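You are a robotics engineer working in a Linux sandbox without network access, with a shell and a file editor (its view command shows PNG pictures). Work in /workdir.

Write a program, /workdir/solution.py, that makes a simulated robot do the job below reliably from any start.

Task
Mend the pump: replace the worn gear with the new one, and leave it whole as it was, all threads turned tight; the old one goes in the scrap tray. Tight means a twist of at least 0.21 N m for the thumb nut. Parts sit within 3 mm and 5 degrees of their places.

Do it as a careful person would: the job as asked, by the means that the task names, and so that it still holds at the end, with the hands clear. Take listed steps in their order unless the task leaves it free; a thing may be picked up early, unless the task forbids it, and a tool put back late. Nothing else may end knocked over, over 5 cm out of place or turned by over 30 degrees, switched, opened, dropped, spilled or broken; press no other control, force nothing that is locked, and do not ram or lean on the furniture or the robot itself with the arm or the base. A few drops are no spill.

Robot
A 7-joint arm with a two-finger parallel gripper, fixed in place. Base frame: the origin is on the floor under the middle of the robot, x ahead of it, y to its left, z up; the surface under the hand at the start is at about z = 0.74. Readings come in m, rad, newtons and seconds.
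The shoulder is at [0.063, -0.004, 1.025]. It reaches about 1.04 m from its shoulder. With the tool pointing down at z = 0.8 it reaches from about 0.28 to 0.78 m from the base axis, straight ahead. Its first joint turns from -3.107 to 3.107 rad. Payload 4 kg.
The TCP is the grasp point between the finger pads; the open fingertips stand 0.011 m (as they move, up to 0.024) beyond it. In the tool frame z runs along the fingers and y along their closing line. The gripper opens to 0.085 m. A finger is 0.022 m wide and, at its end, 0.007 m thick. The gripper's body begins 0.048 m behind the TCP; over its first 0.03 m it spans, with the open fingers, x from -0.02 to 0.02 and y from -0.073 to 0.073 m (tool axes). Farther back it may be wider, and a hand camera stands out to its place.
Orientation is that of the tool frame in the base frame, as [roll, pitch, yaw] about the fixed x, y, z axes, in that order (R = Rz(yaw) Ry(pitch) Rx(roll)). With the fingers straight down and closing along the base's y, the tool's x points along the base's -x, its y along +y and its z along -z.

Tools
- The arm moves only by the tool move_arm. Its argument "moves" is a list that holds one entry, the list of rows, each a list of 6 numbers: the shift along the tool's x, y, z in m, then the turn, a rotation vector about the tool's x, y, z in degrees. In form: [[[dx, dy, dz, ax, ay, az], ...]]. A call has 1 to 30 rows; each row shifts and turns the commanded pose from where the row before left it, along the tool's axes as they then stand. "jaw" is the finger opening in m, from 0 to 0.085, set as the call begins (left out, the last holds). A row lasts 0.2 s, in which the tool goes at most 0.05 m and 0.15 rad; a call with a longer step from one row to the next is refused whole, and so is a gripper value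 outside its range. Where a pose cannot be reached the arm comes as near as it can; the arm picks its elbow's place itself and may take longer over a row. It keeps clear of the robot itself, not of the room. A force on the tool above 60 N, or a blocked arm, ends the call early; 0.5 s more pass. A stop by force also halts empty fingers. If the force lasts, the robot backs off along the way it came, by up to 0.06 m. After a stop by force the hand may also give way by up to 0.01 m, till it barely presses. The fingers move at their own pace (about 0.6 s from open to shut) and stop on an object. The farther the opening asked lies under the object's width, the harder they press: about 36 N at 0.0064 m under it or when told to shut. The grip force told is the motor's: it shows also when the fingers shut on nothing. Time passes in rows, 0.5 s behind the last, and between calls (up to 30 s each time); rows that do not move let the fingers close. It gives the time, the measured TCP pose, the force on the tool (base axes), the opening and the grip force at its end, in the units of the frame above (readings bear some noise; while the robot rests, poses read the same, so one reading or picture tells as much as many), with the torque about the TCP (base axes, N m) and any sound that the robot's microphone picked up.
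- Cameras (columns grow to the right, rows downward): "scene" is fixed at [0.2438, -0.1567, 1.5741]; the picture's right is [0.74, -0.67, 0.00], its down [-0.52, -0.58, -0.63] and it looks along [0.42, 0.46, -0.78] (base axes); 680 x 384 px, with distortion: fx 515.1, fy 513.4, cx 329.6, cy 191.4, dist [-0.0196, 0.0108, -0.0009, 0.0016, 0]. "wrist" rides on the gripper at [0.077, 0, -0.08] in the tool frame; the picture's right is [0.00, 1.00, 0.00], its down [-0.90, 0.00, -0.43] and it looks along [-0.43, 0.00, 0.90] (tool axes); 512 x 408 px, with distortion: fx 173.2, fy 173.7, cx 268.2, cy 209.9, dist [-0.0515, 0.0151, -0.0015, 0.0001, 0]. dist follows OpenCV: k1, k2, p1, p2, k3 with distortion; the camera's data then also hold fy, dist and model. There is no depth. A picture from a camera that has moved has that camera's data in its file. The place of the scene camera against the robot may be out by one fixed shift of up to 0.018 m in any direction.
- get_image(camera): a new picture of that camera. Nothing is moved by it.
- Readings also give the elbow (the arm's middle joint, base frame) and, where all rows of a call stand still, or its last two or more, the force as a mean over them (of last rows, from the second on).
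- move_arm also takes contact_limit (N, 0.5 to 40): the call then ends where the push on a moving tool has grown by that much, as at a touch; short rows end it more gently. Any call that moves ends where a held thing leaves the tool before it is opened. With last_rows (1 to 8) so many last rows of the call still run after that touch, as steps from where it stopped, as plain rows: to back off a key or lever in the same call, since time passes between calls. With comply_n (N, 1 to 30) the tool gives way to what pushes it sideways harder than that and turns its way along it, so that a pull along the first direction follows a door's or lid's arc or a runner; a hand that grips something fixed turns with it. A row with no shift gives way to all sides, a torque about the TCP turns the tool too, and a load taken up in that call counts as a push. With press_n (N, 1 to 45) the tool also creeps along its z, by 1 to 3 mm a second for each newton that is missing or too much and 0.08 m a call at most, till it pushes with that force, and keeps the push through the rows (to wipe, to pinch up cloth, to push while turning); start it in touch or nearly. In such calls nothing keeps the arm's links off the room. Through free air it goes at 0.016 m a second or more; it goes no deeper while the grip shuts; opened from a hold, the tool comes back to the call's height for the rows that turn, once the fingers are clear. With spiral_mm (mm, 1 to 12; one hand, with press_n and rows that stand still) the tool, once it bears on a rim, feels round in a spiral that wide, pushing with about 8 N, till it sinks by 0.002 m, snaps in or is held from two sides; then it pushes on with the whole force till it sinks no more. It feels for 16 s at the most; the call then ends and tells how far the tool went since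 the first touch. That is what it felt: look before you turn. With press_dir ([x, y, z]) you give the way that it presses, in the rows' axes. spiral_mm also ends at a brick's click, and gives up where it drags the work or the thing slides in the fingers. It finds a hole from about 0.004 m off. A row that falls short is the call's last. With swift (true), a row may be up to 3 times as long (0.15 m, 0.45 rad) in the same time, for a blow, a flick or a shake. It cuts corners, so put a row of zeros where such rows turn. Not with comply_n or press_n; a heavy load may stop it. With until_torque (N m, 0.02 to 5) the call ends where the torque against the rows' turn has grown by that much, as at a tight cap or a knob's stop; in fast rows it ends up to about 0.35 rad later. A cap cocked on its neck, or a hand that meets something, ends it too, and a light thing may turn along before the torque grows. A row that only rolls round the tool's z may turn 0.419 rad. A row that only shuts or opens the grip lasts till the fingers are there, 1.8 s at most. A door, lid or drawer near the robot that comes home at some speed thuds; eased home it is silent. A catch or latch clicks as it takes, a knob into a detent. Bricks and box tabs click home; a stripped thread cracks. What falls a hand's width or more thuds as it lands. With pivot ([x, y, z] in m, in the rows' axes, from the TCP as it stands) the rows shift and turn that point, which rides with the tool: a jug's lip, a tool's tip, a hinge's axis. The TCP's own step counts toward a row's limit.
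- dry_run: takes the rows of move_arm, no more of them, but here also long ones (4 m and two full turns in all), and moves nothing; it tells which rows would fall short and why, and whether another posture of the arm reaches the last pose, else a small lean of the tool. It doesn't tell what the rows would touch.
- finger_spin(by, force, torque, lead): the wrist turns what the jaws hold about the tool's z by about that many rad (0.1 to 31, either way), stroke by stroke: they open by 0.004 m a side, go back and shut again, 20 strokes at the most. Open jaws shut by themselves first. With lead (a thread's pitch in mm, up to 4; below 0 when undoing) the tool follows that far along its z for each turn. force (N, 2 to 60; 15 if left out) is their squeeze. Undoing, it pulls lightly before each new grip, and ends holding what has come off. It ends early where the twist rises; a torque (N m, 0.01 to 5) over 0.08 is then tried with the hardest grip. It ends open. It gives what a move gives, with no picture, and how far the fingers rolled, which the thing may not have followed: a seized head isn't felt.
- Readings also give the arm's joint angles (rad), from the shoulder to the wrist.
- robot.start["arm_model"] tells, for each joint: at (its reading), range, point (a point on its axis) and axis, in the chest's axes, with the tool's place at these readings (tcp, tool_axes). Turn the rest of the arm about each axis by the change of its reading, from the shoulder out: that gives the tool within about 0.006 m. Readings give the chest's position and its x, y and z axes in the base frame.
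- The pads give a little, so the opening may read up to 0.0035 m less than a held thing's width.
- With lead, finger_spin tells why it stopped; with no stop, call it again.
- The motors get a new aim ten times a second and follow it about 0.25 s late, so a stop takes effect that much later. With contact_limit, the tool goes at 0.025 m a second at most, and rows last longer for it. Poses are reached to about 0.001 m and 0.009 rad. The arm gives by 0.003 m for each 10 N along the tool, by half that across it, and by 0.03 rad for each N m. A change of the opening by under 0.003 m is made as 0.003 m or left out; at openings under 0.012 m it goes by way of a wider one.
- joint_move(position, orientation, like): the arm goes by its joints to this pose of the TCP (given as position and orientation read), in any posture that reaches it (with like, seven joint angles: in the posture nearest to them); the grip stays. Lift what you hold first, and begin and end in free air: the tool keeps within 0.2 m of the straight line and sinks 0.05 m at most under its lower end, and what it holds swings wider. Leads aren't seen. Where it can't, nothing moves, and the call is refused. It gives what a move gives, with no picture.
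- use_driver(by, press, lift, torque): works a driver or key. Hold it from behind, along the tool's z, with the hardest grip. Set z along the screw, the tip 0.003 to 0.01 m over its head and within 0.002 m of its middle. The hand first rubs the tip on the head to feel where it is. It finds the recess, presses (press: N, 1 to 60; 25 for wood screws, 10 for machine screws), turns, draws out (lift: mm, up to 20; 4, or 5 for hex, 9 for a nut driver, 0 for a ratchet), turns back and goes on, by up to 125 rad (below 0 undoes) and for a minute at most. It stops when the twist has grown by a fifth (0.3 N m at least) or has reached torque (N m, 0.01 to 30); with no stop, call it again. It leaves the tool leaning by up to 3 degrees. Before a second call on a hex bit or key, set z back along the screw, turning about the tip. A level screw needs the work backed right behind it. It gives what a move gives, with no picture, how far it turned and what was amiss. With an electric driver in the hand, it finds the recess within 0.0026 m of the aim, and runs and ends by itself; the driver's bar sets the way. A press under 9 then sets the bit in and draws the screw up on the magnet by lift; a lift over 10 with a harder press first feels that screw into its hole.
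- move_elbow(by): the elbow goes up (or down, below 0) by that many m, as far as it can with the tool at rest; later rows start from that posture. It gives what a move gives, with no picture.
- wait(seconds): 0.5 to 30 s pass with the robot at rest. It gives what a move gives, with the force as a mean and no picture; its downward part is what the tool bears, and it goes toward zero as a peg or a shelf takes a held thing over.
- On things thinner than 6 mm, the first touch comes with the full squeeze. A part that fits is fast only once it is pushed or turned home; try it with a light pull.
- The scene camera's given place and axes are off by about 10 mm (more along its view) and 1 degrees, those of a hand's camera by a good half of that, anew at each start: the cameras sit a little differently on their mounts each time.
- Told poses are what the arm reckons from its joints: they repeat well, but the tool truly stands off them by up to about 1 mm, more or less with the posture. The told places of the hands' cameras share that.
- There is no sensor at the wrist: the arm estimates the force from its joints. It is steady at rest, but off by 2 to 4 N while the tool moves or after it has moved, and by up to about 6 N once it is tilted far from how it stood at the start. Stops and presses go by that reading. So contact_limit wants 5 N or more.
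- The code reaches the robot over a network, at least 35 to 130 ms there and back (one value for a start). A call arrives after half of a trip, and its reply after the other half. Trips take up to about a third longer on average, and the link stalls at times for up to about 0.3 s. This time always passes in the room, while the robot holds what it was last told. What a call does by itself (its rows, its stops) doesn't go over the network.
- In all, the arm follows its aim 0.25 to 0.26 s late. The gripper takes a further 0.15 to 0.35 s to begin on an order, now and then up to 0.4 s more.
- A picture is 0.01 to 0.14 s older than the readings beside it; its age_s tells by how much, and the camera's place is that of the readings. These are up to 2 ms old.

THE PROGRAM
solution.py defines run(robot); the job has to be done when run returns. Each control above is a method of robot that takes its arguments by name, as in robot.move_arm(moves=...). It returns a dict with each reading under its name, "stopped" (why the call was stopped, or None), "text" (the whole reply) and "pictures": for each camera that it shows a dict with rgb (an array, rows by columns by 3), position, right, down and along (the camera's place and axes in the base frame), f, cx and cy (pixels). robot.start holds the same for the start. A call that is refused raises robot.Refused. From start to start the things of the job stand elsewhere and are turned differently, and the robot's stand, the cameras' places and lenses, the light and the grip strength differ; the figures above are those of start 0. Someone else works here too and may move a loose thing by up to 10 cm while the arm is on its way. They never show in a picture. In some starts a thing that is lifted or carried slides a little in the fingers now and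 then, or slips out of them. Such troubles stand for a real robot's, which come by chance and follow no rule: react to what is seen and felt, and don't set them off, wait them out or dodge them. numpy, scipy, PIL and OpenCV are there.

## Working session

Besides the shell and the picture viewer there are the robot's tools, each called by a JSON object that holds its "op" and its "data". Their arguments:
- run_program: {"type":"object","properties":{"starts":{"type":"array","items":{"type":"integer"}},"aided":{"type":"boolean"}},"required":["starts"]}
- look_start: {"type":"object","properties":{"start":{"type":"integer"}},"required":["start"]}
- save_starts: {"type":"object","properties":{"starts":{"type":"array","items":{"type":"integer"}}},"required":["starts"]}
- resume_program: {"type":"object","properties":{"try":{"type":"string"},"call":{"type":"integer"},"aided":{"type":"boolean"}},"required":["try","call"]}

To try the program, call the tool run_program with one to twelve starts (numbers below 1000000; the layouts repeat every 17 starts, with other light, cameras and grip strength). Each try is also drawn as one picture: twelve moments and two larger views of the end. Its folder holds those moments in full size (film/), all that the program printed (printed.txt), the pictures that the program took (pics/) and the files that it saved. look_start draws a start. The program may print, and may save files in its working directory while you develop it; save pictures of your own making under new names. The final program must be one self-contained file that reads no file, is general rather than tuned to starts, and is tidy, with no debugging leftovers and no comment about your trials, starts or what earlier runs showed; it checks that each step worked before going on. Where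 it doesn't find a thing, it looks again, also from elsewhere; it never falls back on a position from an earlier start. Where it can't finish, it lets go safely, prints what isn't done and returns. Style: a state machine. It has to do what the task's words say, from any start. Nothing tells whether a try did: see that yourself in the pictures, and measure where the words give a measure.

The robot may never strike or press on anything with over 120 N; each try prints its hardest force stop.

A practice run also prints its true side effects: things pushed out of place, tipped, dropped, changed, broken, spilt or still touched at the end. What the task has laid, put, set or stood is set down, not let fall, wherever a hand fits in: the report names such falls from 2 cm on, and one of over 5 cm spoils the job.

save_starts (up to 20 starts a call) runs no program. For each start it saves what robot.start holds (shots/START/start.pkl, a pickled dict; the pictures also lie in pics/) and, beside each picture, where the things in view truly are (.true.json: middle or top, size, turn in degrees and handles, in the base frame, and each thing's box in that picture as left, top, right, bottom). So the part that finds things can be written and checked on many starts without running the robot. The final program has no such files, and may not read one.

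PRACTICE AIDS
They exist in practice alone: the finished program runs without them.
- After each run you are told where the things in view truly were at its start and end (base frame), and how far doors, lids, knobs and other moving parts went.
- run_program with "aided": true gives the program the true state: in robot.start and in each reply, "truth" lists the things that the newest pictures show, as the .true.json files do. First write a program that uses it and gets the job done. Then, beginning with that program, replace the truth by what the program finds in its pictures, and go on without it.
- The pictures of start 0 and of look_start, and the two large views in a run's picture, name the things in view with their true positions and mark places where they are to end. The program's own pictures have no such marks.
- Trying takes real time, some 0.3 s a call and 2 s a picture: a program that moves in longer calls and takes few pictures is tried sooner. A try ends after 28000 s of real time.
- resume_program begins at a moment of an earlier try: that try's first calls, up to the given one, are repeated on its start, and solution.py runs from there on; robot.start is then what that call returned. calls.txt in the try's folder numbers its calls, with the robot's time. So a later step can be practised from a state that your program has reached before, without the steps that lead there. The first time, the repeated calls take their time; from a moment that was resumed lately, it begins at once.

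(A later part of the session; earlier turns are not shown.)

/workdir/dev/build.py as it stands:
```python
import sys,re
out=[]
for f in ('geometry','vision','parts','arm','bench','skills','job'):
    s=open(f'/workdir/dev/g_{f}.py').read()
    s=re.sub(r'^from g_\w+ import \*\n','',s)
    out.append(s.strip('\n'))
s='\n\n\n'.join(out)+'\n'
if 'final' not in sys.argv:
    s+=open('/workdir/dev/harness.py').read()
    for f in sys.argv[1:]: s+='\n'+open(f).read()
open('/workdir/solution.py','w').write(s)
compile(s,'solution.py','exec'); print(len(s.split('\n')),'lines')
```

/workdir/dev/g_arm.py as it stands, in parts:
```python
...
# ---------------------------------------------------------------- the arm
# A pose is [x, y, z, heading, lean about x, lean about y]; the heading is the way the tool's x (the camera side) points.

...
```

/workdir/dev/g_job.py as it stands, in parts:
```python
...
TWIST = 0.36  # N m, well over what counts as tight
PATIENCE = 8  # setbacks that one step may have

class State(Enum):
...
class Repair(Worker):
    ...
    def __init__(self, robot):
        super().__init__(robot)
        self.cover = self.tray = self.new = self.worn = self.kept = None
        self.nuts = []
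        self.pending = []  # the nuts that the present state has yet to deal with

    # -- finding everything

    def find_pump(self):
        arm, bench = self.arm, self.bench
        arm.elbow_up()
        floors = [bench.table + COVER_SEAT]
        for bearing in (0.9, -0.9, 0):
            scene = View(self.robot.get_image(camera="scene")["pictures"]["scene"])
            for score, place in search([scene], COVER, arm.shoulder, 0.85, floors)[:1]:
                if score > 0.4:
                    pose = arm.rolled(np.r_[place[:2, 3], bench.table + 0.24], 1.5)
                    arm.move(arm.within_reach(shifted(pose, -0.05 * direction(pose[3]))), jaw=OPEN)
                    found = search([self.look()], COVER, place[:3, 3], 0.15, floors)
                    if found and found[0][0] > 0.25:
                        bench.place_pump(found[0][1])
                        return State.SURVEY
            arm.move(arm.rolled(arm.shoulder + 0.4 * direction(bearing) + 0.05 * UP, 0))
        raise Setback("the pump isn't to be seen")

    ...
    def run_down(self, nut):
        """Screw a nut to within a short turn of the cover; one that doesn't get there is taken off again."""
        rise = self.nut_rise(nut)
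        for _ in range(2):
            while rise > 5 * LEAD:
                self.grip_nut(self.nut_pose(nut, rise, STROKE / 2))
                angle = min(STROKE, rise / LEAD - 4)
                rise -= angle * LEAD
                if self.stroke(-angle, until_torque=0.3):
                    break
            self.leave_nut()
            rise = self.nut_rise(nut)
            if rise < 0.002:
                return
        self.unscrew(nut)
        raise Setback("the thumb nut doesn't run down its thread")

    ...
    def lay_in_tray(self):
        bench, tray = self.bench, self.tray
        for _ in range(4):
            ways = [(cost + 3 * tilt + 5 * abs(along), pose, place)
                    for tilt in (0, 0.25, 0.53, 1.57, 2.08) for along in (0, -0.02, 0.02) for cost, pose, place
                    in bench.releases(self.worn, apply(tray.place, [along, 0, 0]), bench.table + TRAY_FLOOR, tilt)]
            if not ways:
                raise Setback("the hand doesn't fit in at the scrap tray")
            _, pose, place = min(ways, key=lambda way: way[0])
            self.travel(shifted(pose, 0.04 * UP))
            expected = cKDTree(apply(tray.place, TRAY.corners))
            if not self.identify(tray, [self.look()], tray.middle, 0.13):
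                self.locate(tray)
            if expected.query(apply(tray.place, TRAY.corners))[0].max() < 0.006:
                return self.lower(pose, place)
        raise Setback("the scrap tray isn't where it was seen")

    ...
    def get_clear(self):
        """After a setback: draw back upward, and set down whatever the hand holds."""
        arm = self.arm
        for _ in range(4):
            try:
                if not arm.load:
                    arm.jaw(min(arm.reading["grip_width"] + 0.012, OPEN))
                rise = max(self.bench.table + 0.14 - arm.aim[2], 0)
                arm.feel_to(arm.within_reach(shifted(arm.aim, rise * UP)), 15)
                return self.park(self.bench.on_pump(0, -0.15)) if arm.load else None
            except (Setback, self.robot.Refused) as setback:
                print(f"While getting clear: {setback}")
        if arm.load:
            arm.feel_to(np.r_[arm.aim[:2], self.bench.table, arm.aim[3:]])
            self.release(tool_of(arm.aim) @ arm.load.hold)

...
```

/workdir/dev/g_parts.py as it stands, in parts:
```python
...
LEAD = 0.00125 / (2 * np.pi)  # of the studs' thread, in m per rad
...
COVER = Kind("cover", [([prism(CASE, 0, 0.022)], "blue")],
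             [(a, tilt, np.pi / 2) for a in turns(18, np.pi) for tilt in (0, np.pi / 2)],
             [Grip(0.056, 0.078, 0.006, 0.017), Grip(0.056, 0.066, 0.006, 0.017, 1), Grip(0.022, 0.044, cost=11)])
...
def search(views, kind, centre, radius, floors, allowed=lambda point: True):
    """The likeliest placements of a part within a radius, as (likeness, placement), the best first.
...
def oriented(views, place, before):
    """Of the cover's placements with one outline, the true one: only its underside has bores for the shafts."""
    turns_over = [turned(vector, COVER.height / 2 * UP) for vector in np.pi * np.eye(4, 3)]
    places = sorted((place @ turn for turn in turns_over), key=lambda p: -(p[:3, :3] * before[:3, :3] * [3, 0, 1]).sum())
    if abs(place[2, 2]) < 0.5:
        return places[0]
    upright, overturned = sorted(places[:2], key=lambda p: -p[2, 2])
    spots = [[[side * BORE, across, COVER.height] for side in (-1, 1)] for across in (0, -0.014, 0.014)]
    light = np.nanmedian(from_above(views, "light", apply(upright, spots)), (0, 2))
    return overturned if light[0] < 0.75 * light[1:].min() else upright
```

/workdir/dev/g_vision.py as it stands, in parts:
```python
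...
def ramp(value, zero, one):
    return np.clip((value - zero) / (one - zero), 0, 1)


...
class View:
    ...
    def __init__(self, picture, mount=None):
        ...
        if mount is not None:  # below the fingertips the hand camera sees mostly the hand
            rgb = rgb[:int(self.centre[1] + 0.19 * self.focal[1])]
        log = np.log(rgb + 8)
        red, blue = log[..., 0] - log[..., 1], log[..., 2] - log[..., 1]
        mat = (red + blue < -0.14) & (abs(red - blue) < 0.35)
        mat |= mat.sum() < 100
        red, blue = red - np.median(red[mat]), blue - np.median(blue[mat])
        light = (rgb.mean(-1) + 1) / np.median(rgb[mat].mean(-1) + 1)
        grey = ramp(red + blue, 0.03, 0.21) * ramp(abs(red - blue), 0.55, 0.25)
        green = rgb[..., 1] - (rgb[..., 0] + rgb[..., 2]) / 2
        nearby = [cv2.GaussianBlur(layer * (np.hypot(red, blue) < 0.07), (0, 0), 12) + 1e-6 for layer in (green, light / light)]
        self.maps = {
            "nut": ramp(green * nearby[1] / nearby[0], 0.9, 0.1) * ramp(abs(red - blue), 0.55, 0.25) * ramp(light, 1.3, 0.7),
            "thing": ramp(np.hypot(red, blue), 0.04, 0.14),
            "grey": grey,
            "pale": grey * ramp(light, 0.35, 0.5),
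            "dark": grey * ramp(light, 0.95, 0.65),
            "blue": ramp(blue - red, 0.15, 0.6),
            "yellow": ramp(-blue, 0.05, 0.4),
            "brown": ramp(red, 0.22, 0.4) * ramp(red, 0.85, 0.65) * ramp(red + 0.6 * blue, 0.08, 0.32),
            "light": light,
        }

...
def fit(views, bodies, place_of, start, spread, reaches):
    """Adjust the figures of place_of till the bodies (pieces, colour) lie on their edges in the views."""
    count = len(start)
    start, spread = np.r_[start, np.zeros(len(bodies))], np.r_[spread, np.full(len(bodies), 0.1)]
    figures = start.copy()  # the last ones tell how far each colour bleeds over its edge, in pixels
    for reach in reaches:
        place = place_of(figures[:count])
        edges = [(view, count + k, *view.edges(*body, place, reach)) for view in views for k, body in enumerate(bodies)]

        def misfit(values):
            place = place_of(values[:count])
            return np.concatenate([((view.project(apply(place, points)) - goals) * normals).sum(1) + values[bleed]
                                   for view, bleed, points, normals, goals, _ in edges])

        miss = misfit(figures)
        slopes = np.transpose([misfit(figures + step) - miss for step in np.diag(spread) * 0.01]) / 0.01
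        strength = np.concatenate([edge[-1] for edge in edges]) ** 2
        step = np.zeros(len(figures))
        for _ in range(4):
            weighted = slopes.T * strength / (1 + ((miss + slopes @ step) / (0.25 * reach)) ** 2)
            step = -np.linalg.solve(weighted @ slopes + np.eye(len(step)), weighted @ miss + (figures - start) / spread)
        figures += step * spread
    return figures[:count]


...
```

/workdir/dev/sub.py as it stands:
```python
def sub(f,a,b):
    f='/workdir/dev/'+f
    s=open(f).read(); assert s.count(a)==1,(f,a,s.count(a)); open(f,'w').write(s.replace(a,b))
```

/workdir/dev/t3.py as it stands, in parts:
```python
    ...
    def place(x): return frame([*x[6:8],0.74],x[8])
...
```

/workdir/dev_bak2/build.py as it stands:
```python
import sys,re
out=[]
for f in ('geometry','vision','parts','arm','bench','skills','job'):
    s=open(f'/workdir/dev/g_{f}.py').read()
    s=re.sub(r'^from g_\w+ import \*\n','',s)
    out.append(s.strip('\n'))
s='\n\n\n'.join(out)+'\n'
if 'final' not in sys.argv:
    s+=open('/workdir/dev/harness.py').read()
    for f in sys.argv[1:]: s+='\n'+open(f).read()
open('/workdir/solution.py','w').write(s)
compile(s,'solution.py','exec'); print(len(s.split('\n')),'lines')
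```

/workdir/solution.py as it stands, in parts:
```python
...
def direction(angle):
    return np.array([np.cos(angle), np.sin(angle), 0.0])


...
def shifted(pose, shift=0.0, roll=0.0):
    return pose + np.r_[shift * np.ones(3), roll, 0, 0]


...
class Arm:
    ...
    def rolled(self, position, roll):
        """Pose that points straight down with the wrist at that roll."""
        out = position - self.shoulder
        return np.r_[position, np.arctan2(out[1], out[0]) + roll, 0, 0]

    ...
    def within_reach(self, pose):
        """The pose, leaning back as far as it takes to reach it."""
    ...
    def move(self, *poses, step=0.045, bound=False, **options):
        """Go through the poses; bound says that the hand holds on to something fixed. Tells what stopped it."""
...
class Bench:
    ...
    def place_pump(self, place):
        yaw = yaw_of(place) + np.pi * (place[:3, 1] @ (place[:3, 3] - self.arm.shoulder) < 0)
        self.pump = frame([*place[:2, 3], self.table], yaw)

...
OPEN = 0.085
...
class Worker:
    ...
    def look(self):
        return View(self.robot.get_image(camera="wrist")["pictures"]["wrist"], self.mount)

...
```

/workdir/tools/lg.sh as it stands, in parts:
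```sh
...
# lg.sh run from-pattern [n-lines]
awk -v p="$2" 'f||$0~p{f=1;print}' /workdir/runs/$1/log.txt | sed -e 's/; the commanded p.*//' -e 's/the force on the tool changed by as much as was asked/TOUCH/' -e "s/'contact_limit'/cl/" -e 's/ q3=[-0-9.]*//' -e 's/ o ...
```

```bash
cd /workdir; f() { sed -n "$2,$3p" runs/$1/log.txt | sed -e 's/; the commanded p.*//' -e 's/the force on the tool changed by as much as was asked/TOUCH/' -e "s/'contact_limit'/cl/" -e 's/ q3=[-0-9.]*//' -e 's/ o=\[[^,]*, [^,]*, \([^]]*\)\]/ h=\1/' -e 's/  */ /g' | cut -c1-220; }; f 028_start11 543 600 | grep -vE "jaw': 0.044|move1 t"; echo; f 028_start6 734 800 | grep -vE "jaw': 0.044|move1 t"
```

```text
## SLIDE thumb nut [-2.4 -0.1 -1.2]
 [366] move25 t=779.0 p=[0.6067 0.2978 0.8621] h=2.99 q7=2.56 F=[-1.1, -0.1, -0.1] Mz=-0.21 w=0.0276 
> insert (real 895)
 [367] move7 {cl: 7} t=780.7 p=[0.6074 0.2987 0.8501] h=2.999 q7=2.56 F=[-1.4, -0.2, 0.2] Mz=-0.15 w=0.0276 stopped in row 6: TOUCH
 [368] move3 {'press_n': 6, 'spiral_mm': 4} t=786.3 p=[0.6106 0.2962 0.8434] h=2.997 q7=2.57 F=[-1.2, 0.2, 0.2] Mz=0.03 w=0.0276 stopped in row 3: it sank and bears again, or is held from two sides
< insert 7.4 mm
 [369] move13 {'press_n': 5} t=794.3 p=[0.61 0.2971 0.8415] h=-2.002 q7=-2.03 F=[-3.3, 0.4, 4.0] Mz=0.02 w=0.0272 
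 [372] move2 t=797.4 p=[0.6109 0.2956 0.8891] h=-2.005 q7=-2.07 F=[-1.0, -1.0, -0.5] Mz=0.01 w=0.0436 
> run_down thumb nut (real 912)
> touch (real 912)
 [373] move3 {'jaw': 0.001} t=799.2 p=[0.6104 0.2973 0.8762] h=-2.005 q7=-2.08 F=[-1.9, -0.6, -0.9] Mz=-0.02 w=0.0 
 [374] move8 {cl: 6} t=801.0 p=[0.609 0.2979 0.8583] h=-2.005 q7=-2.06 F=[-1.1, -0.1, 0.5] Mz=0.08 w=0.0 stopped in row 6: TOUCH
< touch 6.4 mm
 [379] move6 {cl: 8} t=814.0 p=[0.6093 0.2977 0.8423] h=2.998 q7=2.45 F=[-1.4, -0.4, -0.6] Mz=-0.07 w=0.044 
 [380] move1 {'jaw': 0} t=815.7 p=[0.6091 0.2968 0.8426] h=2.998 q7=2.45 F=[-2.8, -2.0, 0.2] Mz=-0.16 w=0.0276 
 [381] move13 {'until_torque': 0.3} t=818.0 p=[0.6099 0.2977 0.8422] h=1.435 q7=1.09 F=[-0.6, -0.6, 0.0] Mz=0.01 w=0.0276 stopped in row 5: the torque grew by the amount asked
> touch (real 924)
 [384] move3 {'jaw': 0.001} t=822.0 p=[0.6095 0.2977 0.8771] h=1.442 q7=1.09 F=[-1.3, 0.4, -0.3] Mz=-0.11 w=0.0 
 [385] move8 {cl: 6} t=823.9 p=[0.6091 0.2974 0.8578] h=1.442 q7=1.09 F=[-1.2, -1.3, 0.3] Mz=0.0 w=0.0 stopped in row 7: TOUCH
< touch 5.9 mm
 [388] move7 {cl: 8} t=830.6 p=[0.6094 0.2975 0.8411] h=2.997 q7=2.46 F=[-1.2, 0.7, -0.2] Mz=0.06 w=0.0444 
 [389] move1 {'jaw': 0} t=832.5 p=[0.6094 0.2967 0.8419] h=2.995 q7=2.46 F=[-2.4, -2.1, 1.1] Mz=0.1 w=0.028 
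 [390] move13 {'until_torque': 0.3} t=837.7 p=[0.6093 0.2965 0.8406] h=-2.011 q7=-1.96 F=[0.5, -3.7, -1.2] Mz=-0.05 w=0.028 
 [393] move13 t=844.7 p=[0.6092 0.2966 0.841 ] h=3.0 q7=2.07 F=[-0.4, -0.8, 0.0] Mz=-0.16 w=0.0444 
 [396] move1 {'jaw': 0} t=848.2 p=[0.6092 0.2965 0.8402] h=2.995 q7=2.07 F=[-1.8, -3.4, -0.1] Mz=0.01 w=0.0272 
 [397] move13 {'until_torque': 0.3} t=853.3 p=[0.6095 0.2964 0.8391] h=-2.016 q7=-2.04 F=[-1.5, -3.5, 0.6] Mz=-0.08 w=0.0272 
 [400] move13 t=860.7 p=[0.6101 0.2968 0.8398] h=3.002 q7=2.04 F=[-0.4, -0.6, 0.1] Mz=-0.1 w=0.044 
 [403] move1 {'jaw': 0} t=863.6 p=[0.6082 0.2966 0.8404] h=2.995 q7=2.03 F=[-2.3, -3.0, 0.0] Mz=-0.22 w=0.0276 
 [404] move13 {'until_torque': 0.3} t=864.6 p=[0.6084 0.297 0.8404] h=2.796 q7=1.89 F=[-1.5, -1.0, 0.2] Mz=-0.17 w=0.0276 stopped in row 2: the torque grew by the amount asked
> touch (real 953)
 [407] move3 {'jaw': 0.001} t=868.5 p=[0.6091 0.298 0.8765] h=2.794 q7=1.91 F=[-0.7, 0.7, 0.7] Mz=0.12 w=0.0 
 [408] move8 {cl: 6} t=870.5 p=[0.6086 0.2977 0.856 ] h=2.794 q7=1.89 F=[-1.0, -1.5, 1.8] Mz=0.02 w=0.0 stopped in row 7: TOUCH
< touch 4.1 mm
> unscrew thumb nut (real 956)
> touch (real 956)
 [410] move3 {'jaw': 0.001} t=872.5 p=[0.6097 0.2975 0.8767] h=2.794 q7=1.91 F=[-2.7, -0.6, 0.1] Mz=0.0 w=0.0 
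 [411] move8 {cl: 6} t=874.5 p=[0.6094 0.2976 0.8559] h=2.794 q7=1.90 F=[-1.8, -1.3, 0.8] Mz=-0.04 w=0.0 stopped in row 7: TOUCH

## SLIDE thumb nut [ 4.2 -3.6 4. ]
 [479] move15 t=915.3 p=[0.6632 0.1946 0.859 ] h=2.812 q7=2.40 F=[0.2, -0.9, -0.1] Mz=0.09 w=0.0271 
> insert (real 986)
 [481] move7 {cl: 7} t=917.7 p=[0.6627 0.194 0.8495] h=2.812 q7=2.40 F=[0.4, -1.8, 0.9] Mz=0.24 w=0.0271 stopped in row 5: TOUCH
 [482] move3 {'press_n': 6, 'spiral_mm': 4} t=924.8 p=[0.6593 0.1964 0.8424] h=2.812 q7=2.38 F=[0.4, -1.4, 0.6] Mz=0.1 w=0.0271 stopped in row 3: it sank and bears again, or is held from two sides
< insert 10.2 mm
 [483] move13 {'press_n': 5} t=932.8 p=[0.6598 0.1964 0.8403] h=-2.185 q7=-2.08 F=[-0.1, -2.7, 5.7] Mz=0.09 w=0.0271 
 [486] move2 t=936.2 p=[0.6566 0.197 0.8878] h=-2.187 q7=-2.11 F=[-1.1, -2.1, -0.5] Mz=0.01 w=0.0439 
> run_down thumb nut (real 1004)
> touch (real 1004)
 [487] move3 {'jaw': 0.001} t=938.0 p=[0.6594 0.1962 0.8747] h=-2.189 q7=-2.12 F=[-0.6, -0.4, 1.6] Mz=0.17 w=0.0 
 [488] move8 {cl: 6} t=939.9 p=[0.659 0.1962 0.8582] h=-2.189 q7=-2.12 F=[-1.5, -0.4, 0.8] Mz=0.07 w=0.0 stopped in row 6: TOUCH
< touch 6.9 mm
 [494] move7 {cl: 8} t=953.8 p=[0.6601 0.196 0.8418] h=2.814 q7=2.40 F=[-0.3, -0.5, 0.6] Mz=0.11 w=0.0449 
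 [495] move1 {'jaw': 0} t=955.5 p=[0.6598 0.1959 0.8423] h=2.82 q7=2.41 F=[-0.7, -0.8, 0.7] Mz=0.11 w=0.0281 
 [496] move13 {'until_torque': 0.3} t=960.6 p=[0.6603 0.1957 0.8417] h=-2.184 q7=-1.96 F=[-0.8, -1.0, 2.5] Mz=0.07 w=0.0281 
 [499] move13 t=967.6 p=[0.6608 0.195 0.8407] h=2.824 q7=2.05 F=[-0.4, -1.8, -0.5] Mz=0.03 w=0.0444 
 [502] move1 {'jaw': 0} t=971.0 p=[0.6598 0.1965 0.8415] h=2.813 q7=2.04 F=[2.2, 0.0, -0.1] Mz=-0.05 w=0.0271 
 [503] move13 {'until_torque': 0.3} t=978.3 p=[0.6602 0.196 0.8411] h=-2.19 q7=-2.03 F=[0.9, -0.3, 0.8] Mz=0.23 w=0.0271 stopped in row 13: the torque grew by the amount asked
> touch (real 1036)
 [506] move3 {'jaw': 0.001} t=981.9 p=[0.6606 0.1956 0.876 ] h=-2.19 q7=-2.06 F=[-0.7, -1.9, -0.5] Mz=0.07 w=0.0 
 [507] move8 {cl: 6} t=983.8 p=[0.6599 0.1958 0.8564] h=-2.19 q7=-2.05 F=[-0.7, -2.1, 1.7] Mz=0.12 w=0.0 stopped in row 7: TOUCH
< touch 5.1 mm
 [513] move6 {cl: 8} t=997.5 p=[0.6597 0.1954 0.8406] h=2.818 q7=2.52 F=[-0.3, -1.3, 0.2] Mz=-0.05 w=0.0444 
 [514] move1 {'jaw': 0} t=998.9 p=[0.6599 0.1961 0.8406] h=2.818 q7=2.52 F=[0.6, -0.1, 0.4] Mz=-0.1 w=0.0276 
 [515] move13 {'until_torque': 0.3} t=1007.6 p=[0.6603 0.1958 0.8402] h=-1.064 q7=-0.97 F=[1.3, -0.6, -0.1] Mz=-0.05 w=0.0276 stopped in row 11: the torque grew by the amount asked
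> touch (real 1057)
 [518] move3 {'jaw': 0.001} t=1011.5 p=[0.6601 0.1957 0.8765] h=-1.065 q7=-1.00 F=[-0.5, -1.4, -0.4] Mz=0.04 w=0.0 
 [519] move8 {cl: 6} t=1013.4 p=[0.6589 0.1961 0.8557] h=-1.065 q7=-0.98 F=[-0.9, -1.5, 2.0] Mz=0.1 w=0.0 stopped in row 6: TOUCH
< touch 4.4 mm
> unscrew thumb nut (real 1060)
> touch (real 1060)
 [521] move3 {'jaw': 0.001} t=1015.4 p=[0.6601 0.1954 0.876 ] h=-1.065 q7=-0.99 F=[-1.5, -0.1, -0.5] Mz=-0.04 w=0.0 
 [522] move8 {cl: 6} t=1017.4 p=[0.6602 0.1959 0.8558] h=-1.065 q7=-0.98 F=[-1.2, -0.2, 0.7] Mz=0.03 w=0.0 stopped in row 7: TOUCH
< touch 4.5 mm
 [527] move7 {cl: 8} t=1025.4 p=[0.66 0.1962 0.8398] h=-2.187 q7=-2.02 F=[-0.4, -1.7, -0.1] Mz=0.19 w=0.0439 
 [528] move1 {'jaw': 0} t=1027.3 p=[0.6605 0.1959 0.84 ] h=-2.187 q7=-2.02 F=[1.2, -2.5, 0.0] Mz=0.16 w=0.0281 
 [529] move13 t=1032.2 p=[0.6599 0.1963 0.8401] h=2.815 q7=2.06 F=[0.7, -0.8, -2.8] Mz=-0.06 w=0.0281 
```

```bash
cd /workdir; f() { sed -n "$2,$3p" runs/$1/log.txt | sed -e 's/; the commanded p.*//' -e 's/the force on the tool changed by as much as was asked/TOUCH/' -e "s/'contact_limit'/cl/" -e 's/ q3=[-0-9.]*//' -e 's/ o=\[[^,]*, [^,]*, \([^]]*\)\]/ h=\1/' -e 's/  */ /g' | cut -c1-200; }; f 028_start6 468 530; echo ....; f 028_start6 592 640
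```

```text
< lift [-0.0002 -0.0001 0.026 ] tilt 179.5 yaw 180.0 Grip(width=0.056, opening=0.078, low=0.006, high=0.017, cost=0)
## SLIDE cover [ 2. -2.7 -5.5]
 [304] move8 t=594.1 p=[0.6489 0.245 0.8747] h=1.571 q7=0.95 F=[-1.2, -0.8, -1.2] Mz=-0.1 w=0.0 stopped in row 7: the held thing left the tool
!! SETBACK the cover slipped out of the fingers
> get_clear (real 730)
 [305] move1 {'jaw': 0.012} t=595.1 p=[0.649 0.2452 0.8749] h=1.573 q7=0.95 F=[-1.1, -1.0, -0.9] Mz=-0.09 w=0.012 
 [306] move2 {cl: 15} t=596.1 p=[0.6491 0.2452 0.8798] h=1.573 q7=0.95 F=[-1.0, -1.8, -1.5] Mz=-0.15 w=0.012 
> fit_cover (real 731)
> pick cover (real 731)
 [307] move6 {'jaw': 0.085} t=598.1 p=[0.5685 0.2027 0.9005] h=1.571 q7=0.85 F=[-0.8, -2.2, -1.2] Mz=0.05 w=0.0851 
 [308] image 
 T pump cover [0.579, 0.242, 0.751] y-93.0 t0
 [309] move6 {'jaw': 0.085} t=600.5 p=[0.6889 0.1338 0.8994] h=1.571 q7=1.12 F=[-0.2, -2.0, -0.2] Mz=-0.04 w=0.0851 
 [310] image
 [311] move6 {'jaw': 0.085} t=602.8 p=[0.6883 0.2726 0.8995] h=1.571 q7=1.02 F=[-1.2, -1.1, -2.0] Mz=-0.04 w=0.0851 
 [312] image
 search cover 3 0.73 [0.5789 0.2407 0.7509] t0 y-92.6 | 0.72 [0.5789 0.2407 0.7509] t0 y87.5 | 0.67 [0.5782 0.2406 0.7509] t0 y88.5
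< identify 0.7569394993782044 [0.5789 0.2407 0.7509] t0 askew True
 [313] move7 {'jaw': 0.085} t=605.5 p=[0.4992 0.195 0.8994] h=1.569 q7=0.77 F=[-0.8, -1.8, 0.3] Mz=0.07 w=0.0851 
 [314] image
 [315] move6 {'jaw': 0.085} t=607.6 p=[0.6194 0.1267 0.8999] h=1.571 q7=1.02 F=[-1.3, -1.7, 0.5] Mz=-0.12 w=0.0851 
 [316] image
 [317] move6 {'jaw': 0.085} t=609.8 p=[0.6183 0.2653 0.8998] h=1.571 q7=0.85 F=[-0.2, -1.9, 0.2] Mz=-0.11 w=0.0851 
 [318] image
 search cover 3 0.83 [0.5785 0.2403 0.7509] t0 y-92.6 | 0.83 [0.5785 0.2403 0.7509] t0 y87.4 | 0.83 [0.5785 0.2403 0.7509] t0 y87.4
< identify 0.8629210281372071 [0.5785 0.2403 0.7509] t0 askew True
> nudge cover (real 745)
 [319] move14 {'jaw': 0.001} t=614.8 p=[0.579 0.1612 0.8136] h=0.0 q7=-0.46 F=[-0.6, -1.7, 0.3] Mz=-0.1 w=0.0 
 [320] move10 {cl: 7} t=617.4 p=[0.5789 0.1603 0.769 ] h=0.0 q7=-0.47 F=[-0.6, -1.5, 0.5] Mz=0.14 w=0.0 
 [321] move6 {cl: 10} t=619.2 p=[0.5786 0.1905 0.7686] h=0.002 q7=-0.52 F=[0.3, -2.8, -0.4] Mz=-0.11 w=0.0 
!! SETBACK the hand doesn't fit in at the cover
> get_clear (real 751)
 [322] move1 {'jaw': 0.012} t=620.4 p=[0.5787 0.1899 0.7688] h=0.0 q7=-0.53 F=[-0.3, -2.0, -0.4] Mz=-0.16 w=0.012 
 [323] move23 {cl: 15} t=625.6 p=[0.5789 0.1909 0.8823] h=0.0 q7=-0.49 F=[0.6, -2.4, -0.6] Mz=-0.08 w=0.012 
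> fit_cover (real 755)
> pick cover (real 755)
 [324] move6 {'jaw': 0.085} t=628.6 p=[0.4537 0.2404 0.9019] h=0.0 q7=-0.71 F=[-0.7, -2.7, -0.7] Mz=-0.03 w=0.0851 
 [325] image 
 T pump cover [0.577, 0.278, 0.751] y-91.0 t0
 [326] move6 {'jaw': 0.085} t=630.9 p=[0.5743 0.1706 0.8999] h=0.0 q7=-0.46 F=[0.0, -1.4, -0.4] Mz=-0.03 w=0.0851 
 [327] image
 [328] move6 {'jaw': 0.085} t=633.0 p=[0.5739 0.3103 0.8999] h=0.002 q7=-0.65 F=[-0.7, -1.4, 0.0] Mz=-0.06 w=0.0851 
 [329] image
 search cover 3 0.73 [0.5766 0.2774 0.7509] t0 y88.9 | 0.73 [0.5766 0.2774 0.7509] t0 y88.9 | 0.73 [0.5766 0.2774 0.7509] t0 y-91.2
< identify 0.7610982346534729 [0.5766 0.2774 0.7509] t0 askew True
 [330] move14 {'jaw': 0.066} t=637.4 p=[0.5766 0.2779 0.8177] h=1.546 q7=0.71 F=[0.4, -0.8, -0.6] Mz=-0.14 w=0.0665 
 [331] image
 search cover 4 0.79 [0.577 0.2777 0.7509] t0 y88.8 | 0.79 [0.577 0.2777 0.7509] t0 y-91.2 | 0.79 [0.577 0.2777 0.7509] t0 y88.8
< identify 0.8234218049049378 [0.577 0.2777 0.7509] t0 askew True
 [332] move9 {cl: 8} t=640.1 p=[0.5774 0.277 0.7726] h=1.555 q7=0.69 F=[-0.5, -1.1, -0.1] Mz=0.09 w=0.0665 
 [333] move1 {'jaw': 0} t=641.9 p=[0.5771 0.2776 0.7725] h=1.555 q7=0.69 F=[-0.3, -1.4, -0.1] Mz=-0.04 w=0.0559 
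> lift cover (real 769)
 [334] move7 {cl: 15} t=643.9 p=[0.5773 0.2777 0.8028] h=1.555 q7=0.71 F=[-1.2, -2.3, -3.1] Mz=-0.1 w=0.0559 
< lift [0. 0. 0.0326] tilt 179.8 yaw -180.0 Grip(width=0.056, opening=0.066, low=0.006, high=0.017, cost=1)
> pick cover (real 770)
> park (real 770)
 [335] move7 t=645.6 p=[0.522 0.2633 0.8551] h=1.564 q7=0.67 F=[-1.4, -2.0, 0.3] Mz=-0.05 w=0.0 stopped in row 4: the held thing left the tool
!! SETBACK the cover slipped out of the fingers
> get_clear (real 772)
 [336] move1 {'jaw': 0.012} t=646.6 p=[0.5219 0.2634 0.8551] h=1.564 q7=0.67 F=[-1.6, -2.1, -0.1] Mz=-0.13 w=0.012 
 [337] move5 {cl: 15} t=648.2 p=[0.5213 0.2635 0.8806] h=1.564 q7=0.69 F=[0.1, -2.1, -1.5] Mz=-0.23 w=0.012 
> fit_cover (real 773)
> pick cover (real 773)
....
> fit_nuts (real 819)
> start_thread thumb nut (real 819)
> pick thumb nut (real 819)
 [377] move8 {'jaw': 0.085} t=706.5 p=[0.4563 0.3371 0.9008] h=1.571 q7=0.55 F=[-0.8, -2.3, -0.8] Mz=0.02 w=0.0851 
 [378] image
 [379] move6 {'jaw': 0.085} t=708.7 p=[0.576 0.2671 0.9 ] h=1.571 q7=0.81 F=[-0.2, -1.5, -0.9] Mz=-0.02 w=0.0851 
 [380] image
 [381] move6 {'jaw': 0.085} t=710.8 p=[0.5759 0.4069 0.8994] h=1.573 q7=0.72 F=[0.0, -1.3, -0.8] Mz=-0.03 w=0.0851 
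 [382] image
 search thumb nut 3 0.82 [0.5358 0.3801 0.7494] t0 y-0.0 | 0.76 [0.5364 0.3792 0.7534] t90 y35.1 | 0.76 [0.535 0.3814 0.7533] t90 y31.9
< identify 0.8456253099441529 [0.5358 0.3801 0.7494] t0 askew False
 [383] move4 {'jaw': 0.044} t=713.8 p=[0.5369 0.3797 0.8127] h=1.572 q7=0.60 F=[-0.8, -0.9, 0.3] Mz=0.1 w=0.0439 
 [384] move1 t=714.6 p=[0.5353 0.3807 0.8127] h=1.572 q7=0.60 F=[-0.8, -1.2, 0.5] Mz=0.03 w=0.0439 
 [385] move1 t=715.4 p=[0.5357 0.3797 0.8118] h=1.566 q7=0.59 F=[-0.8, -0.7, 0.8] Mz=-0.03 w=0.0439 
 [386] image
 search thumb nut 4 0.80 [0.5361 0.3804 0.7494] t0 y-5.8 | 0.74 [0.5368 0.3792 0.7532] t90 y31.2 | 0.74 [0.5352 0.3816 0.7533] t90 y29.3
< identify 0.8272244620323181 [0.5361 0.3804 0.7494] t0 askew False
 [387] move1 t=716.9 p=[0.5362 0.3813 0.8135] h=1.566 q7=0.59 F=[-0.4, -1.3, -0.2] Mz=-0.02 w=0.0439 
 [388] move1 t=717.7 p=[0.5367 0.3798 0.812 ] h=1.575 q7=0.61 F=[-0.3, -0.8, -0.7] Mz=0.0 w=0.0439 
 [389] move9 {cl: 8} t=720.1 p=[0.5362 0.3801 0.7666] h=1.574 q7=0.58 F=[-0.5, -1.4, 0.8] Mz=0.1 w=0.0439 
 [390] move1 {'jaw': 0} t=721.8 p=[0.536 0.3801 0.7676] h=1.567 q7=0.58 F=[-0.2, -1.4, 0.7] Mz=0.01 w=0.0 
!! SETBACK the fingers didn't get hold of the thumb nut
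> get_clear (real 835)
 [391] move1 {'jaw': 0.012} t=723.0 p=[0.536 0.3801 0.7676] h=1.567 q7=0.58 F=[-0.3, -1.3, 0.7] Mz=0.01 w=0.012 
 [392] move23 {cl: 15} t=728.2 p=[0.5363 0.3802 0.8806] h=1.567 q7=0.63 F=[0.1, -1.1, -0.2] Mz=-0.19 w=0.012 
> fit_nuts (real 838)
> start_thread thumb nut (real 838)
> pick thumb nut (real 838)
 [393] move5 {'jaw': 0.085} t=730.6 p=[0.4562 0.3349 0.9001] h=1.567 q7=0.53 F=[-0.4, -1.1, -0.3] Mz=-0.11 w=0.0849 
 [394] image 
 T thumb nut [0.473, 0.421, 0.749] y41.0 t0
 [395] move6 {'jaw': 0.085} t=732.8 p=[0.5759 0.2661 0.8998] h=1.569 q7=0.81 F=[-0.1, -1.2, 0.1] Mz=-0.07 w=0.0849 
 [396] image
 [397] move6 {'jaw': 0.085} t=734.9 p=[0.5753 0.406 0.9002] h=1.571 q7=0.72 F=[-1.3, -1.9, -1.2] Mz=0.08 w=0.0849 
 [398] image
 search thumb nut 3 0.78 [0.473 0.4198 0.7494] t0 y0.3 | 0.77 [0.4717 0.4206 0.7494] t180 y174.8 | 0.68 [0.472 0.4198 0.7532] t90 y-88.7
< identify 0.8088731455802918 [0.473 0.4198 0.7494] t0 askew False
 [399] move7 {'jaw': 0.085} t=737.6 p=[0.3928 0.3743 0.8999] h=1.569 q7=0.39 F=[0.1, -1.9, 0.2] Mz=-0.11 w=0.0849 
 [400] image
 [401] move6 {'jaw': 0.085} t=739.8 p=[0.5134 0.3052 0.8999] h=1.571 q7=0.67 F=[-0.4, -1.9, -1.0] Mz=0.07 w=0.0849 
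 [402] image
 [403] move6 {'jaw': 0.085} t=741.9 p=[0.5125 0.4445 0.9002] h=1.571 q7=0.58 F=[-0.4, -1.5, -0.3] Mz=-0.14 w=0.0849 
 [404] image
 search thumb nut 3 0.81 [0.4729 0.42 0.7494] t0 y0.0 | 0.76 [0.4734 0.4191 0.7534] t90 y-151.6 | 0.76 [0.4722 0.4213 0.7534] t90 y32.9
< identify 0.8424167919158936 [0.4729 0.42 0.7494] t0 askew False
 [405] move4 {'jaw': 0.044} t=744.4 p=[0.4732 0.4206 0.8126] h=1.571 q7=0.46 F=[-0.9, -2.8, 0.0] Mz=0.09 w=0.0444 
 [406] image
 search thumb nut 4 0.79 [0.473 0.4203 0.7494] t0 y-2.1 | 0.75 [0.4737 0.4194 0.7533] t90 y33.7 | 0.74 [0.4731 0.4192 0.7494] t180 y-179.6
< identify 0.8199537682533264 [0.473 0.4203 0.7494] t0 askew False
```

```bash
cd /workdir; cp -r dev dev_bak3; cd dev; awk 'length>120{print FILENAME":"FNR": "length}' g_*.py; python3 - <<'E'
from sub import sub
sub('g_job.py','''        for _ in range(2):
            while rise > 5 * LEAD:''','''        for _ in range(4):
            while rise > 5 * LEAD:''')
sub('g_job.py','until_torque=0.3)','until_torque=JAMMED)')
sub('g_job.py','''PATIENCE = 8''','''JAMMED = 0.45  # N m, on a nut that should run free
PATIENCE = 8''')
sub('g_job.py','''            for score, place in search([scene], COVER, arm.shoulder, 0.85, floors)[:1]:
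                if score > 0.4:
                    pose = arm.rolled(np.r_[place[:2, 3], bench.table + 0.24], 1.5)
                    arm.move(arm.within_reach(shifted(pose, -0.05 * direction(pose[3]))), jaw=OPEN)
                    found = search([self.look()], COVER, place[:3, 3], 0.15, floors)
                    if found and found[0][0] > 0.25:
                        bench.place_pump(found[0][1])
                        return State.SURVEY
''','''            found = search([scene], COVER, arm.shoulder, 0.85, floors)
            if found and found[0][0] > 0.4:
                rough = found[0][1][:3, 3]
                pose = arm.rolled(np.r_[rough[:2], bench.table + 0.24], 1.5)
                arm.move(arm.within_reach(shifted(pose, -0.05 * direction(pose[3]))), jaw=OPEN)
                found = search([self.look()], COVER, rough, 0.15, floors)
                if found and found[0][0] > 0.25:
                    bench.place_pump(found[0][1])
                    return State.SURVEY
''')
sub('g_job.py','''    def find_pump(self):
''','''    def find_pump(self):
        """Find the blue cover with the scene camera, then from the hand; else swing the arm aside and look again."""
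''')
sub('g_vision.py','''        grey = ramp(red + blue, 0.03, 0.21) * ramp(abs(red - blue), 0.55, 0.25)
        green = rgb[..., 1] - (rgb[..., 0] + rgb[..., 2]) / 2
        nearby = [cv2.GaussianBlur(layer * (np.hypot(red, blue) < 0.07), (0, 0), 12) + 1e-6 for layer in (green, light / light)]
        self.maps = {
            "nut": ramp(green * nearby[1] / nearby[0], 0.9, 0.1) * ramp(abs(red - blue), 0.55, 0.25) * ramp(light, 1.3, 0.7),
            "thing": ramp(np.hypot(red, blue), 0.04, 0.14),
''','''        tint, neutral = np.hypot(red, blue), ramp(abs(red - blue), 0.55, 0.25)
        grey = ramp(red + blue, 0.03, 0.21) * neutral
        green = rgb[..., 1] - (rgb[..., 0] + rgb[..., 2]) / 2
        bare = (tint < 0.07).astype(np.float32)
        total, weight = (cv2.GaussianBlur(layer, (0, 0), 12) + 1e-6 for layer in (green * bare, bare))
        self.maps = {
            "nut": ramp(green * weight / total, 0.9, 0.1) * neutral * ramp(light, 1.3, 0.7),  # against the mat near by
            "thing": ramp(tint, 0.04, 0.14),
''')
sub('g_vision.py','''            weighted = slopes.T * strength / (1 + ((miss + slopes @ step) / (0.25 * reach)) ** 2)
            step = -np.linalg.solve(weighted @ slopes + np.eye(len(step)), weighted @ miss + (figures - start) / spread)
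''','''            weighted = slopes.T * strength / (1 + ((miss + slopes @ step) / (0.25 * reach)) ** 2)
            pull = weighted @ miss + (figures - start) / spread
            step = -np.linalg.solve(weighted @ slopes + np.eye(len(step)), pull)
''')
sub('g_parts.py','''    places = sorted((place @ turn for turn in turns_over), key=lambda p: -(p[:3, :3] * before[:3, :3] * [3, 0, 1]).sum())
''','''    places = [place @ turn for turn in turns_over]
    places.sort(key=lambda p: -(p[:3, :3] * before[:3, :3] * [3, 0, 1]).sum())
''')
E
awk 'length>120{print FILENAME":"FNR": "length}' g_*.py; python3 build.py final; python3 -m pyflakes /workdir/solution.py 2>&1 | head; python3 - <<'E'
import re,ast
s=open('/workdir/solution.py').read()
t=ast.parse(s)
names=[n.name for n in ast.walk(t) if isinstance(n,(ast.FunctionDef,ast.ClassDef))]
for n in t.body:
    if isinstance(n,ast.Assign):
        for x in ast.walk(n.targets[0]):
            if isinstance(x,ast.Name): names.append(x.id)
for n in set(names):
    if len(re.findall(r'\b'+n+r'\b',s))<2: print('unused?',n)
E
```

```text
g_arm.py:3: 121
g_parts.py:203: 121
g_vision.py:38: 128
g_vision.py:40: 125
g_arm.py:3: 121
1394 lines
python3.13: No module named pyflakes
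unused? fit_new_gear
unused? fit_cover
unused? __str__
unused? fit_nuts
unused? remove_nuts
unused? find_worn_gear
unused? remove_cover
unused? tighten_nuts
unused? survey
unused? scrap_worn_gear
unused? find_pump
```

```bash
cd /workdir/dev; python3 - <<'E'
from sub import sub
sub('g_arm.py',"# A pose is [x, y, z, heading, lean about x, lean about y]; the heading is the way the tool's x (the camera side) points.",
"# A pose is [x, y, z, heading, lean about x, lean about y]. The heading is that of the tool's x, the camera's side.")
sub('g_job.py','''        self.pending = []  # the nuts that the present state has yet to deal with
''','''        self.pending = []  # the nuts that the present state has yet to deal with
        self.mishaps = Setback, robot.Refused, ValueError  # the last for pictures that give nothing to reckon with
''')
sub('g_job.py','''            except (Setback, self.robot.Refused) as setback:
                print(f"While''','''            except self.mishaps as setback:
                print(f"While''')
sub('g_job.py','''            except (Setback, self.robot.Refused) as setback:
                print(f"{state''','''            except self.mishaps as setback:
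                print(f"{state''')
E
python3 build.py final; awk 'length>120' ../solution.py; grep -n "open(\|pickle\|truth" ../solution.py; cp ../solution.py ../final_v1.py
```

```text
1395 lines
```

{"op": "run_program", "data": {"starts": [103,104,105,106,107,109,114,116]}}

```text
start 103: the program ran to its end; ended at 879 s after 383 calls; force stops 0; side effects: none; picture: runs/029_start103/film.png
truly, at the start (base frame, m): new gear middle [0.48, -0.002, 0.765], turned 180.0 degrees; pump gasket middle [0.61, 0.2, 0.791], turned -90.0 degrees; pump cover middle [0.61, 0.2, 0.797], turned -90.0 degrees; thumb nut middle [0.61, 0.254, 0.817], turned -90.0 degrees; thumb nut middle [0.61, 0.146, 0.817], turned -90.0 degrees; scrap tray top [0.7, -0.04, 0.744], turned -90.0 degrees
truly, at the end (base frame, m): pump gasket middle [0.61, 0.2, 0.791], turned -90.0 degrees; pump cover middle [0.61, 0.2, 0.797], turned -90.0 degrees; thumb nut middle [0.61, 0.254, 0.817], turned 85.0 degrees; thumb nut middle [0.61, 0.146, 0.817], turned 22.0 degrees; worn gear middle [0.701, -0.04, 0.769], turned -72.0 degrees; scrap tray top [0.7, -0.04, 0.744], turned -90.0 degrees; leaflet middle [0.779, 0.353, 0.873], turned -84.0 degrees; scrap tray middle [0.7, -0.04, 0.752], turned -90.0 degrees
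The pump is mended and the worn gear lies in the scrap tray.

start 104: the program ran to its end; ended at 877 s after 368 calls; force stops 0; side effects: none; picture: runs/029_start104/film.png
truly, at the start (base frame, m): new gear middle [0.689, 0.311, 0.765], turned 0.0 degrees; pump gasket middle [0.61, 0.25, 0.791], turned -90.0 degrees; pump cover middle [0.61, 0.25, 0.797], turned -90.0 degrees; thumb nut middle [0.61, 0.304, 0.817], turned -90.0 degrees; thumb nut middle [0.61, 0.196, 0.817], turned -90.0 degrees; scrap tray top [0.679, 0.043, 0.744], turned 180.0 degrees; scrap tray middle [0.679, 0.043, 0.752], turned 180.0 degrees; leaflet middle [0.856, 0.33, 0.873], turned -85.0 degrees
truly, at the end (base frame, m): pump gasket middle [0.61, 0.25, 0.791], turned -90.0 degrees; pump cover middle [0.611, 0.25, 0.797], turned -90.0 degrees; thumb nut middle [0.61, 0.304, 0.817], turned 68.0 degrees; thumb nut middle [0.61, 0.196, 0.817], turned 133.0 degrees; worn gear middle [0.678, 0.044, 0.769], turned -72.0 degrees; scrap tray top [0.679, 0.043, 0.744], turned 180.0 degrees; scrap tray middle [0.679, 0.043, 0.752], turned 180.0 degrees; leaflet middle [0.856, 0.33, 0.873], turned -85.0 degrees
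The pump is mended and the worn gear lies in the scrap tray.

start 105: the program ran to its end; ended at 888 s after 396 calls; force stops 0; side effects: none; picture: runs/029_start105/film.png
truly, at the start (base frame, m): new gear middle [0.621, -0.039, 0.764], turned -160.0 degrees; pump gasket middle [0.61, 0.2, 0.791], turned -90.0 degrees; pump cover middle [0.61, 0.2, 0.797], turned -90.0 degrees; thumb nut middle [0.61, 0.254, 0.817], turned -90.0 degrees; thumb nut middle [0.61, 0.146, 0.817], turned -90.0 degrees; scrap tray top [0.7, -0.04, 0.744], turned -90.0 degrees
truly, at the end (base frame, m): pump gasket middle [0.61, 0.2, 0.791], turned -91.0 degrees; pump cover middle [0.61, 0.2, 0.797], turned -90.0 degrees; thumb nut middle [0.61, 0.254, 0.817], turned 80.0 degrees; thumb nut middle [0.61, 0.146, 0.817], turned -131.0 degrees; worn gear middle [0.699, -0.038, 0.769], turned -72.0 degrees; scrap tray top [0.7, -0.04, 0.744], turned -90.0 degrees; scrap tray middle [0.7, -0.04, 0.752], turned -90.0 degrees
The pump is mended and the worn gear lies in the scrap tray.

start 106: the program ran to its end; ended at 923 s after 388 calls; force stops 0; side effects: none; picture: runs/029_start106/film.png
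truly, at the start (base frame, m): new gear middle [0.735, 0.334, 0.765], turned -143.0 degrees; pump gasket middle [0.66, 0.3, 0.791], turned -90.0 degrees; pump cover middle [0.66, 0.3, 0.797], turned -90.0 degrees; thumb nut middle [0.66, 0.354, 0.817], turned -90.0 degrees; thumb nut middle [0.66, 0.246, 0.817], turned -90.0 degrees; scrap tray top [0.717, 0.09, 0.744], turned -83.0 degrees
truly, at the end (base frame, m): pump gasket middle [0.66, 0.3, 0.791], turned -90.0 degrees; pump cover middle [0.66, 0.301, 0.797], turned -90.0 degrees; thumb nut middle [0.66, 0.354, 0.817], turned 87.0 degrees; thumb nut middle [0.66, 0.246, 0.817], turned 173.0 degrees; worn gear middle [0.718, 0.089, 0.769], turned -72.0 degrees; scrap tray top [0.717, 0.09, 0.744], turned -83.0 degrees; scrap tray middle [0.717, 0.09, 0.752], turned -83.0 degrees
The pump is mended and the worn gear lies in the scrap tray.

start 107: the program ran to its end; ended at 850 s after 373 calls; force stops 0; side effects: none; picture: runs/029_start107/film.png
truly, at the start (base frame, m): new gear middle [0.495, 0.127, 0.765], turned -117.0 degrees; pump gasket middle [0.61, 0.3, 0.791], turned -90.0 degrees; pump cover middle [0.61, 0.3, 0.797], turned -90.0 degrees; thumb nut middle [0.61, 0.354, 0.817], turned -90.0 degrees; thumb nut middle [0.61, 0.246, 0.817], turned -90.0 degrees; scrap tray top [0.7, 0.06, 0.744], turned -90.0 degrees
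truly, at the end (base frame, m): pump gasket middle [0.61, 0.3, 0.791], turned -90.0 degrees; pump cover middle [0.609, 0.3, 0.797], turned -90.0 degrees; thumb nut middle [0.61, 0.354, 0.817], turned 85.0 degrees; thumb nut middle [0.61, 0.246, 0.817], turned -167.0 degrees; worn gear middle [0.7, 0.062, 0.769], turned -72.0 degrees; scrap tray top [0.7, 0.06, 0.744], turned -90.0 degrees; leaflet middle [0.827, 0.414, 0.873], turned -90.0 degrees; scrap tray middle [0.7, 0.06, 0.752], turned -90.0 degrees
The pump is mended and the worn gear lies in the scrap tray.

start 109: the program ran to its end; ended at 975 s after 422 calls; force stops 0; side effects: none; picture: runs/029_start109/film.png
truly, at the start (base frame, m): new gear middle [0.733, 0.184, 0.765], turned 123.0 degrees; pump gasket middle [0.66, 0.3, 0.791], turned -90.0 degrees; pump cover middle [0.66, 0.3, 0.797], turned -90.0 degrees; thumb nut middle [0.66, 0.354, 0.817], turned -90.0 degrees; thumb nut middle [0.66, 0.246, 0.817], turned -90.0 degrees; scrap tray top [0.533, 0.237, 0.744], turned -151.0 degrees; scrap tray middle [0.533, 0.237, 0.752], turned -151.0 degrees
truly, at the end (base frame, m): pump gasket middle [0.66, 0.3, 0.791], turned -90.0 degrees; pump cover middle [0.66, 0.3, 0.797], turned -90.0 degrees; thumb nut middle [0.66, 0.354, 0.817], turned 79.0 degrees; thumb nut middle [0.66, 0.246, 0.817], turned -97.0 degrees; worn gear middle [0.533, 0.237, 0.769], turned -72.0 degrees; scrap tray top [0.533, 0.237, 0.744], turned -151.0 degrees; scrap tray middle [0.533, 0.237, 0.752], turned -151.0 degrees; leaflet middle [0.849, 0.466, 0.873], turned -76.0 degrees
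FIT_NEW_GEAR: the new gear slipped out of the fingers
The pump is mended and the worn gear lies in the scrap tray.

start 114: the program ran to its end; ended at 926 s after 396 calls; force stops 0; side effects: none; picture: runs/029_start114/film.png
truly, at the start (base frame, m): new gear middle [0.2, -0.469, 0.765], turned 53.0 degrees; pump gasket middle [0.35, -0.61, 0.791], turned 180.0 degrees; pump cover middle [0.35, -0.61, 0.797], turned 180.0 degrees; thumb nut middle [0.404, -0.61, 0.817], turned -180.0 degrees; thumb nut middle [0.296, -0.61, 0.817], turned -180.0 degrees; scrap tray top [0.182, -0.681, 0.744], turned 16.0 degrees; scrap tray middle [0.182, -0.681, 0.752], turned 16.0 degrees
truly, at the end (base frame, m): pump gasket middle [0.349, -0.61, 0.791], turned -180.0 degrees; pump cover middle [0.35, -0.61, 0.797], turned 180.0 degrees; thumb nut middle [0.404, -0.61, 0.817], turned -22.0 degrees; thumb nut middle [0.296, -0.61, 0.817], turned -1.0 degrees; worn gear middle [0.182, -0.68, 0.769], turned -162.0 degrees; scrap tray top [0.182, -0.681, 0.744], turned 17.0 degrees; scrap tray middle [0.182, -0.681, 0.752], turned 17.0 degrees; leaflet middle [0.508, -0.845, 0.873], turned 175.0 degrees
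The pump is mended and the worn gear lies in the scrap tray.

start 116: the program ran to its end; ended at 978 s after 407 calls; force stops 0; side effects: none; picture: runs/029_start116/film.png
truly, at the start (base frame, m): new gear middle [0.691, 0.08, 0.758], turned -59.0 degrees; pump gasket middle [0.66, 0.25, 0.791], turned -90.0 degrees; pump cover middle [0.66, 0.25, 0.797], turned -90.0 degrees; thumb nut middle [0.66, 0.304, 0.817], turned -90.0 degrees; thumb nut middle [0.66, 0.196, 0.817], turned -90.0 degrees; scrap tray top [0.751, 0.01, 0.744], turned -91.0 degrees; scrap tray middle [0.751, 0.01, 0.752], turned -91.0 degrees
truly, at the end (base frame, m): pump gasket middle [0.66, 0.25, 0.791], turned -90.0 degrees; pump cover middle [0.66, 0.25, 0.797], turned -90.0 degrees; thumb nut middle [0.66, 0.304, 0.817], turned 71.0 degrees; thumb nut middle [0.66, 0.196, 0.817], turned -173.0 degrees; worn gear middle [0.751, 0.013, 0.769], turned -28.0 degrees; scrap tray top [0.75, 0.013, 0.744], turned -92.0 degrees; leaflet middle [0.838, 0.311, 0.873], turned -89.0 degrees; scrap tray middle [0.75, 0.013, 0.752], turned -92.0 degrees
The pump is mended and the worn gear lies in the scrap tray.
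```

```bash
cd /workdir; cmp solution.py final_v1.py && echo same; ls runs/029_start103; ls runs/029_start103/film; tail -25 runs/029_start103/calls.txt | cut -c1-260
```

```text
same
calls.txt
film
film.png
pics
printed.txt
solution.py
00_0s.png
01_17s.png
02_67s.png
03_100s.png
04_146s.png
05_192s.png
06_279s.png
07_349s.png
08_481s.png
09_601s.png
10_792s.png
11_879s.png
359 761.8 s move_arm
360 792.0 s finger_spin
361 804.0 s finger_spin
362 805.3 s move_arm
363 806.3 s move_arm
364 808.6 s move_arm
365 810.8 s move_arm
366 811.6 s move_arm
367 814.5 s move_arm
368 816.5 s move_arm
369 818.4 s move_arm
370 848.4 s finger_spin
371 860.4 s finger_spin
372 861.8 s move_arm
373 862.6 s move_arm
374 864.4 s move_arm
375 866.6 s move_arm
376 867.5 s move_arm
377 870.9 s move_arm
378 871.0 s get_image
379 873.0 s move_arm
380 873.1 s get_image
381 875.9 s move_arm
382 876.0 s get_image
383 878.7 s move_arm
```

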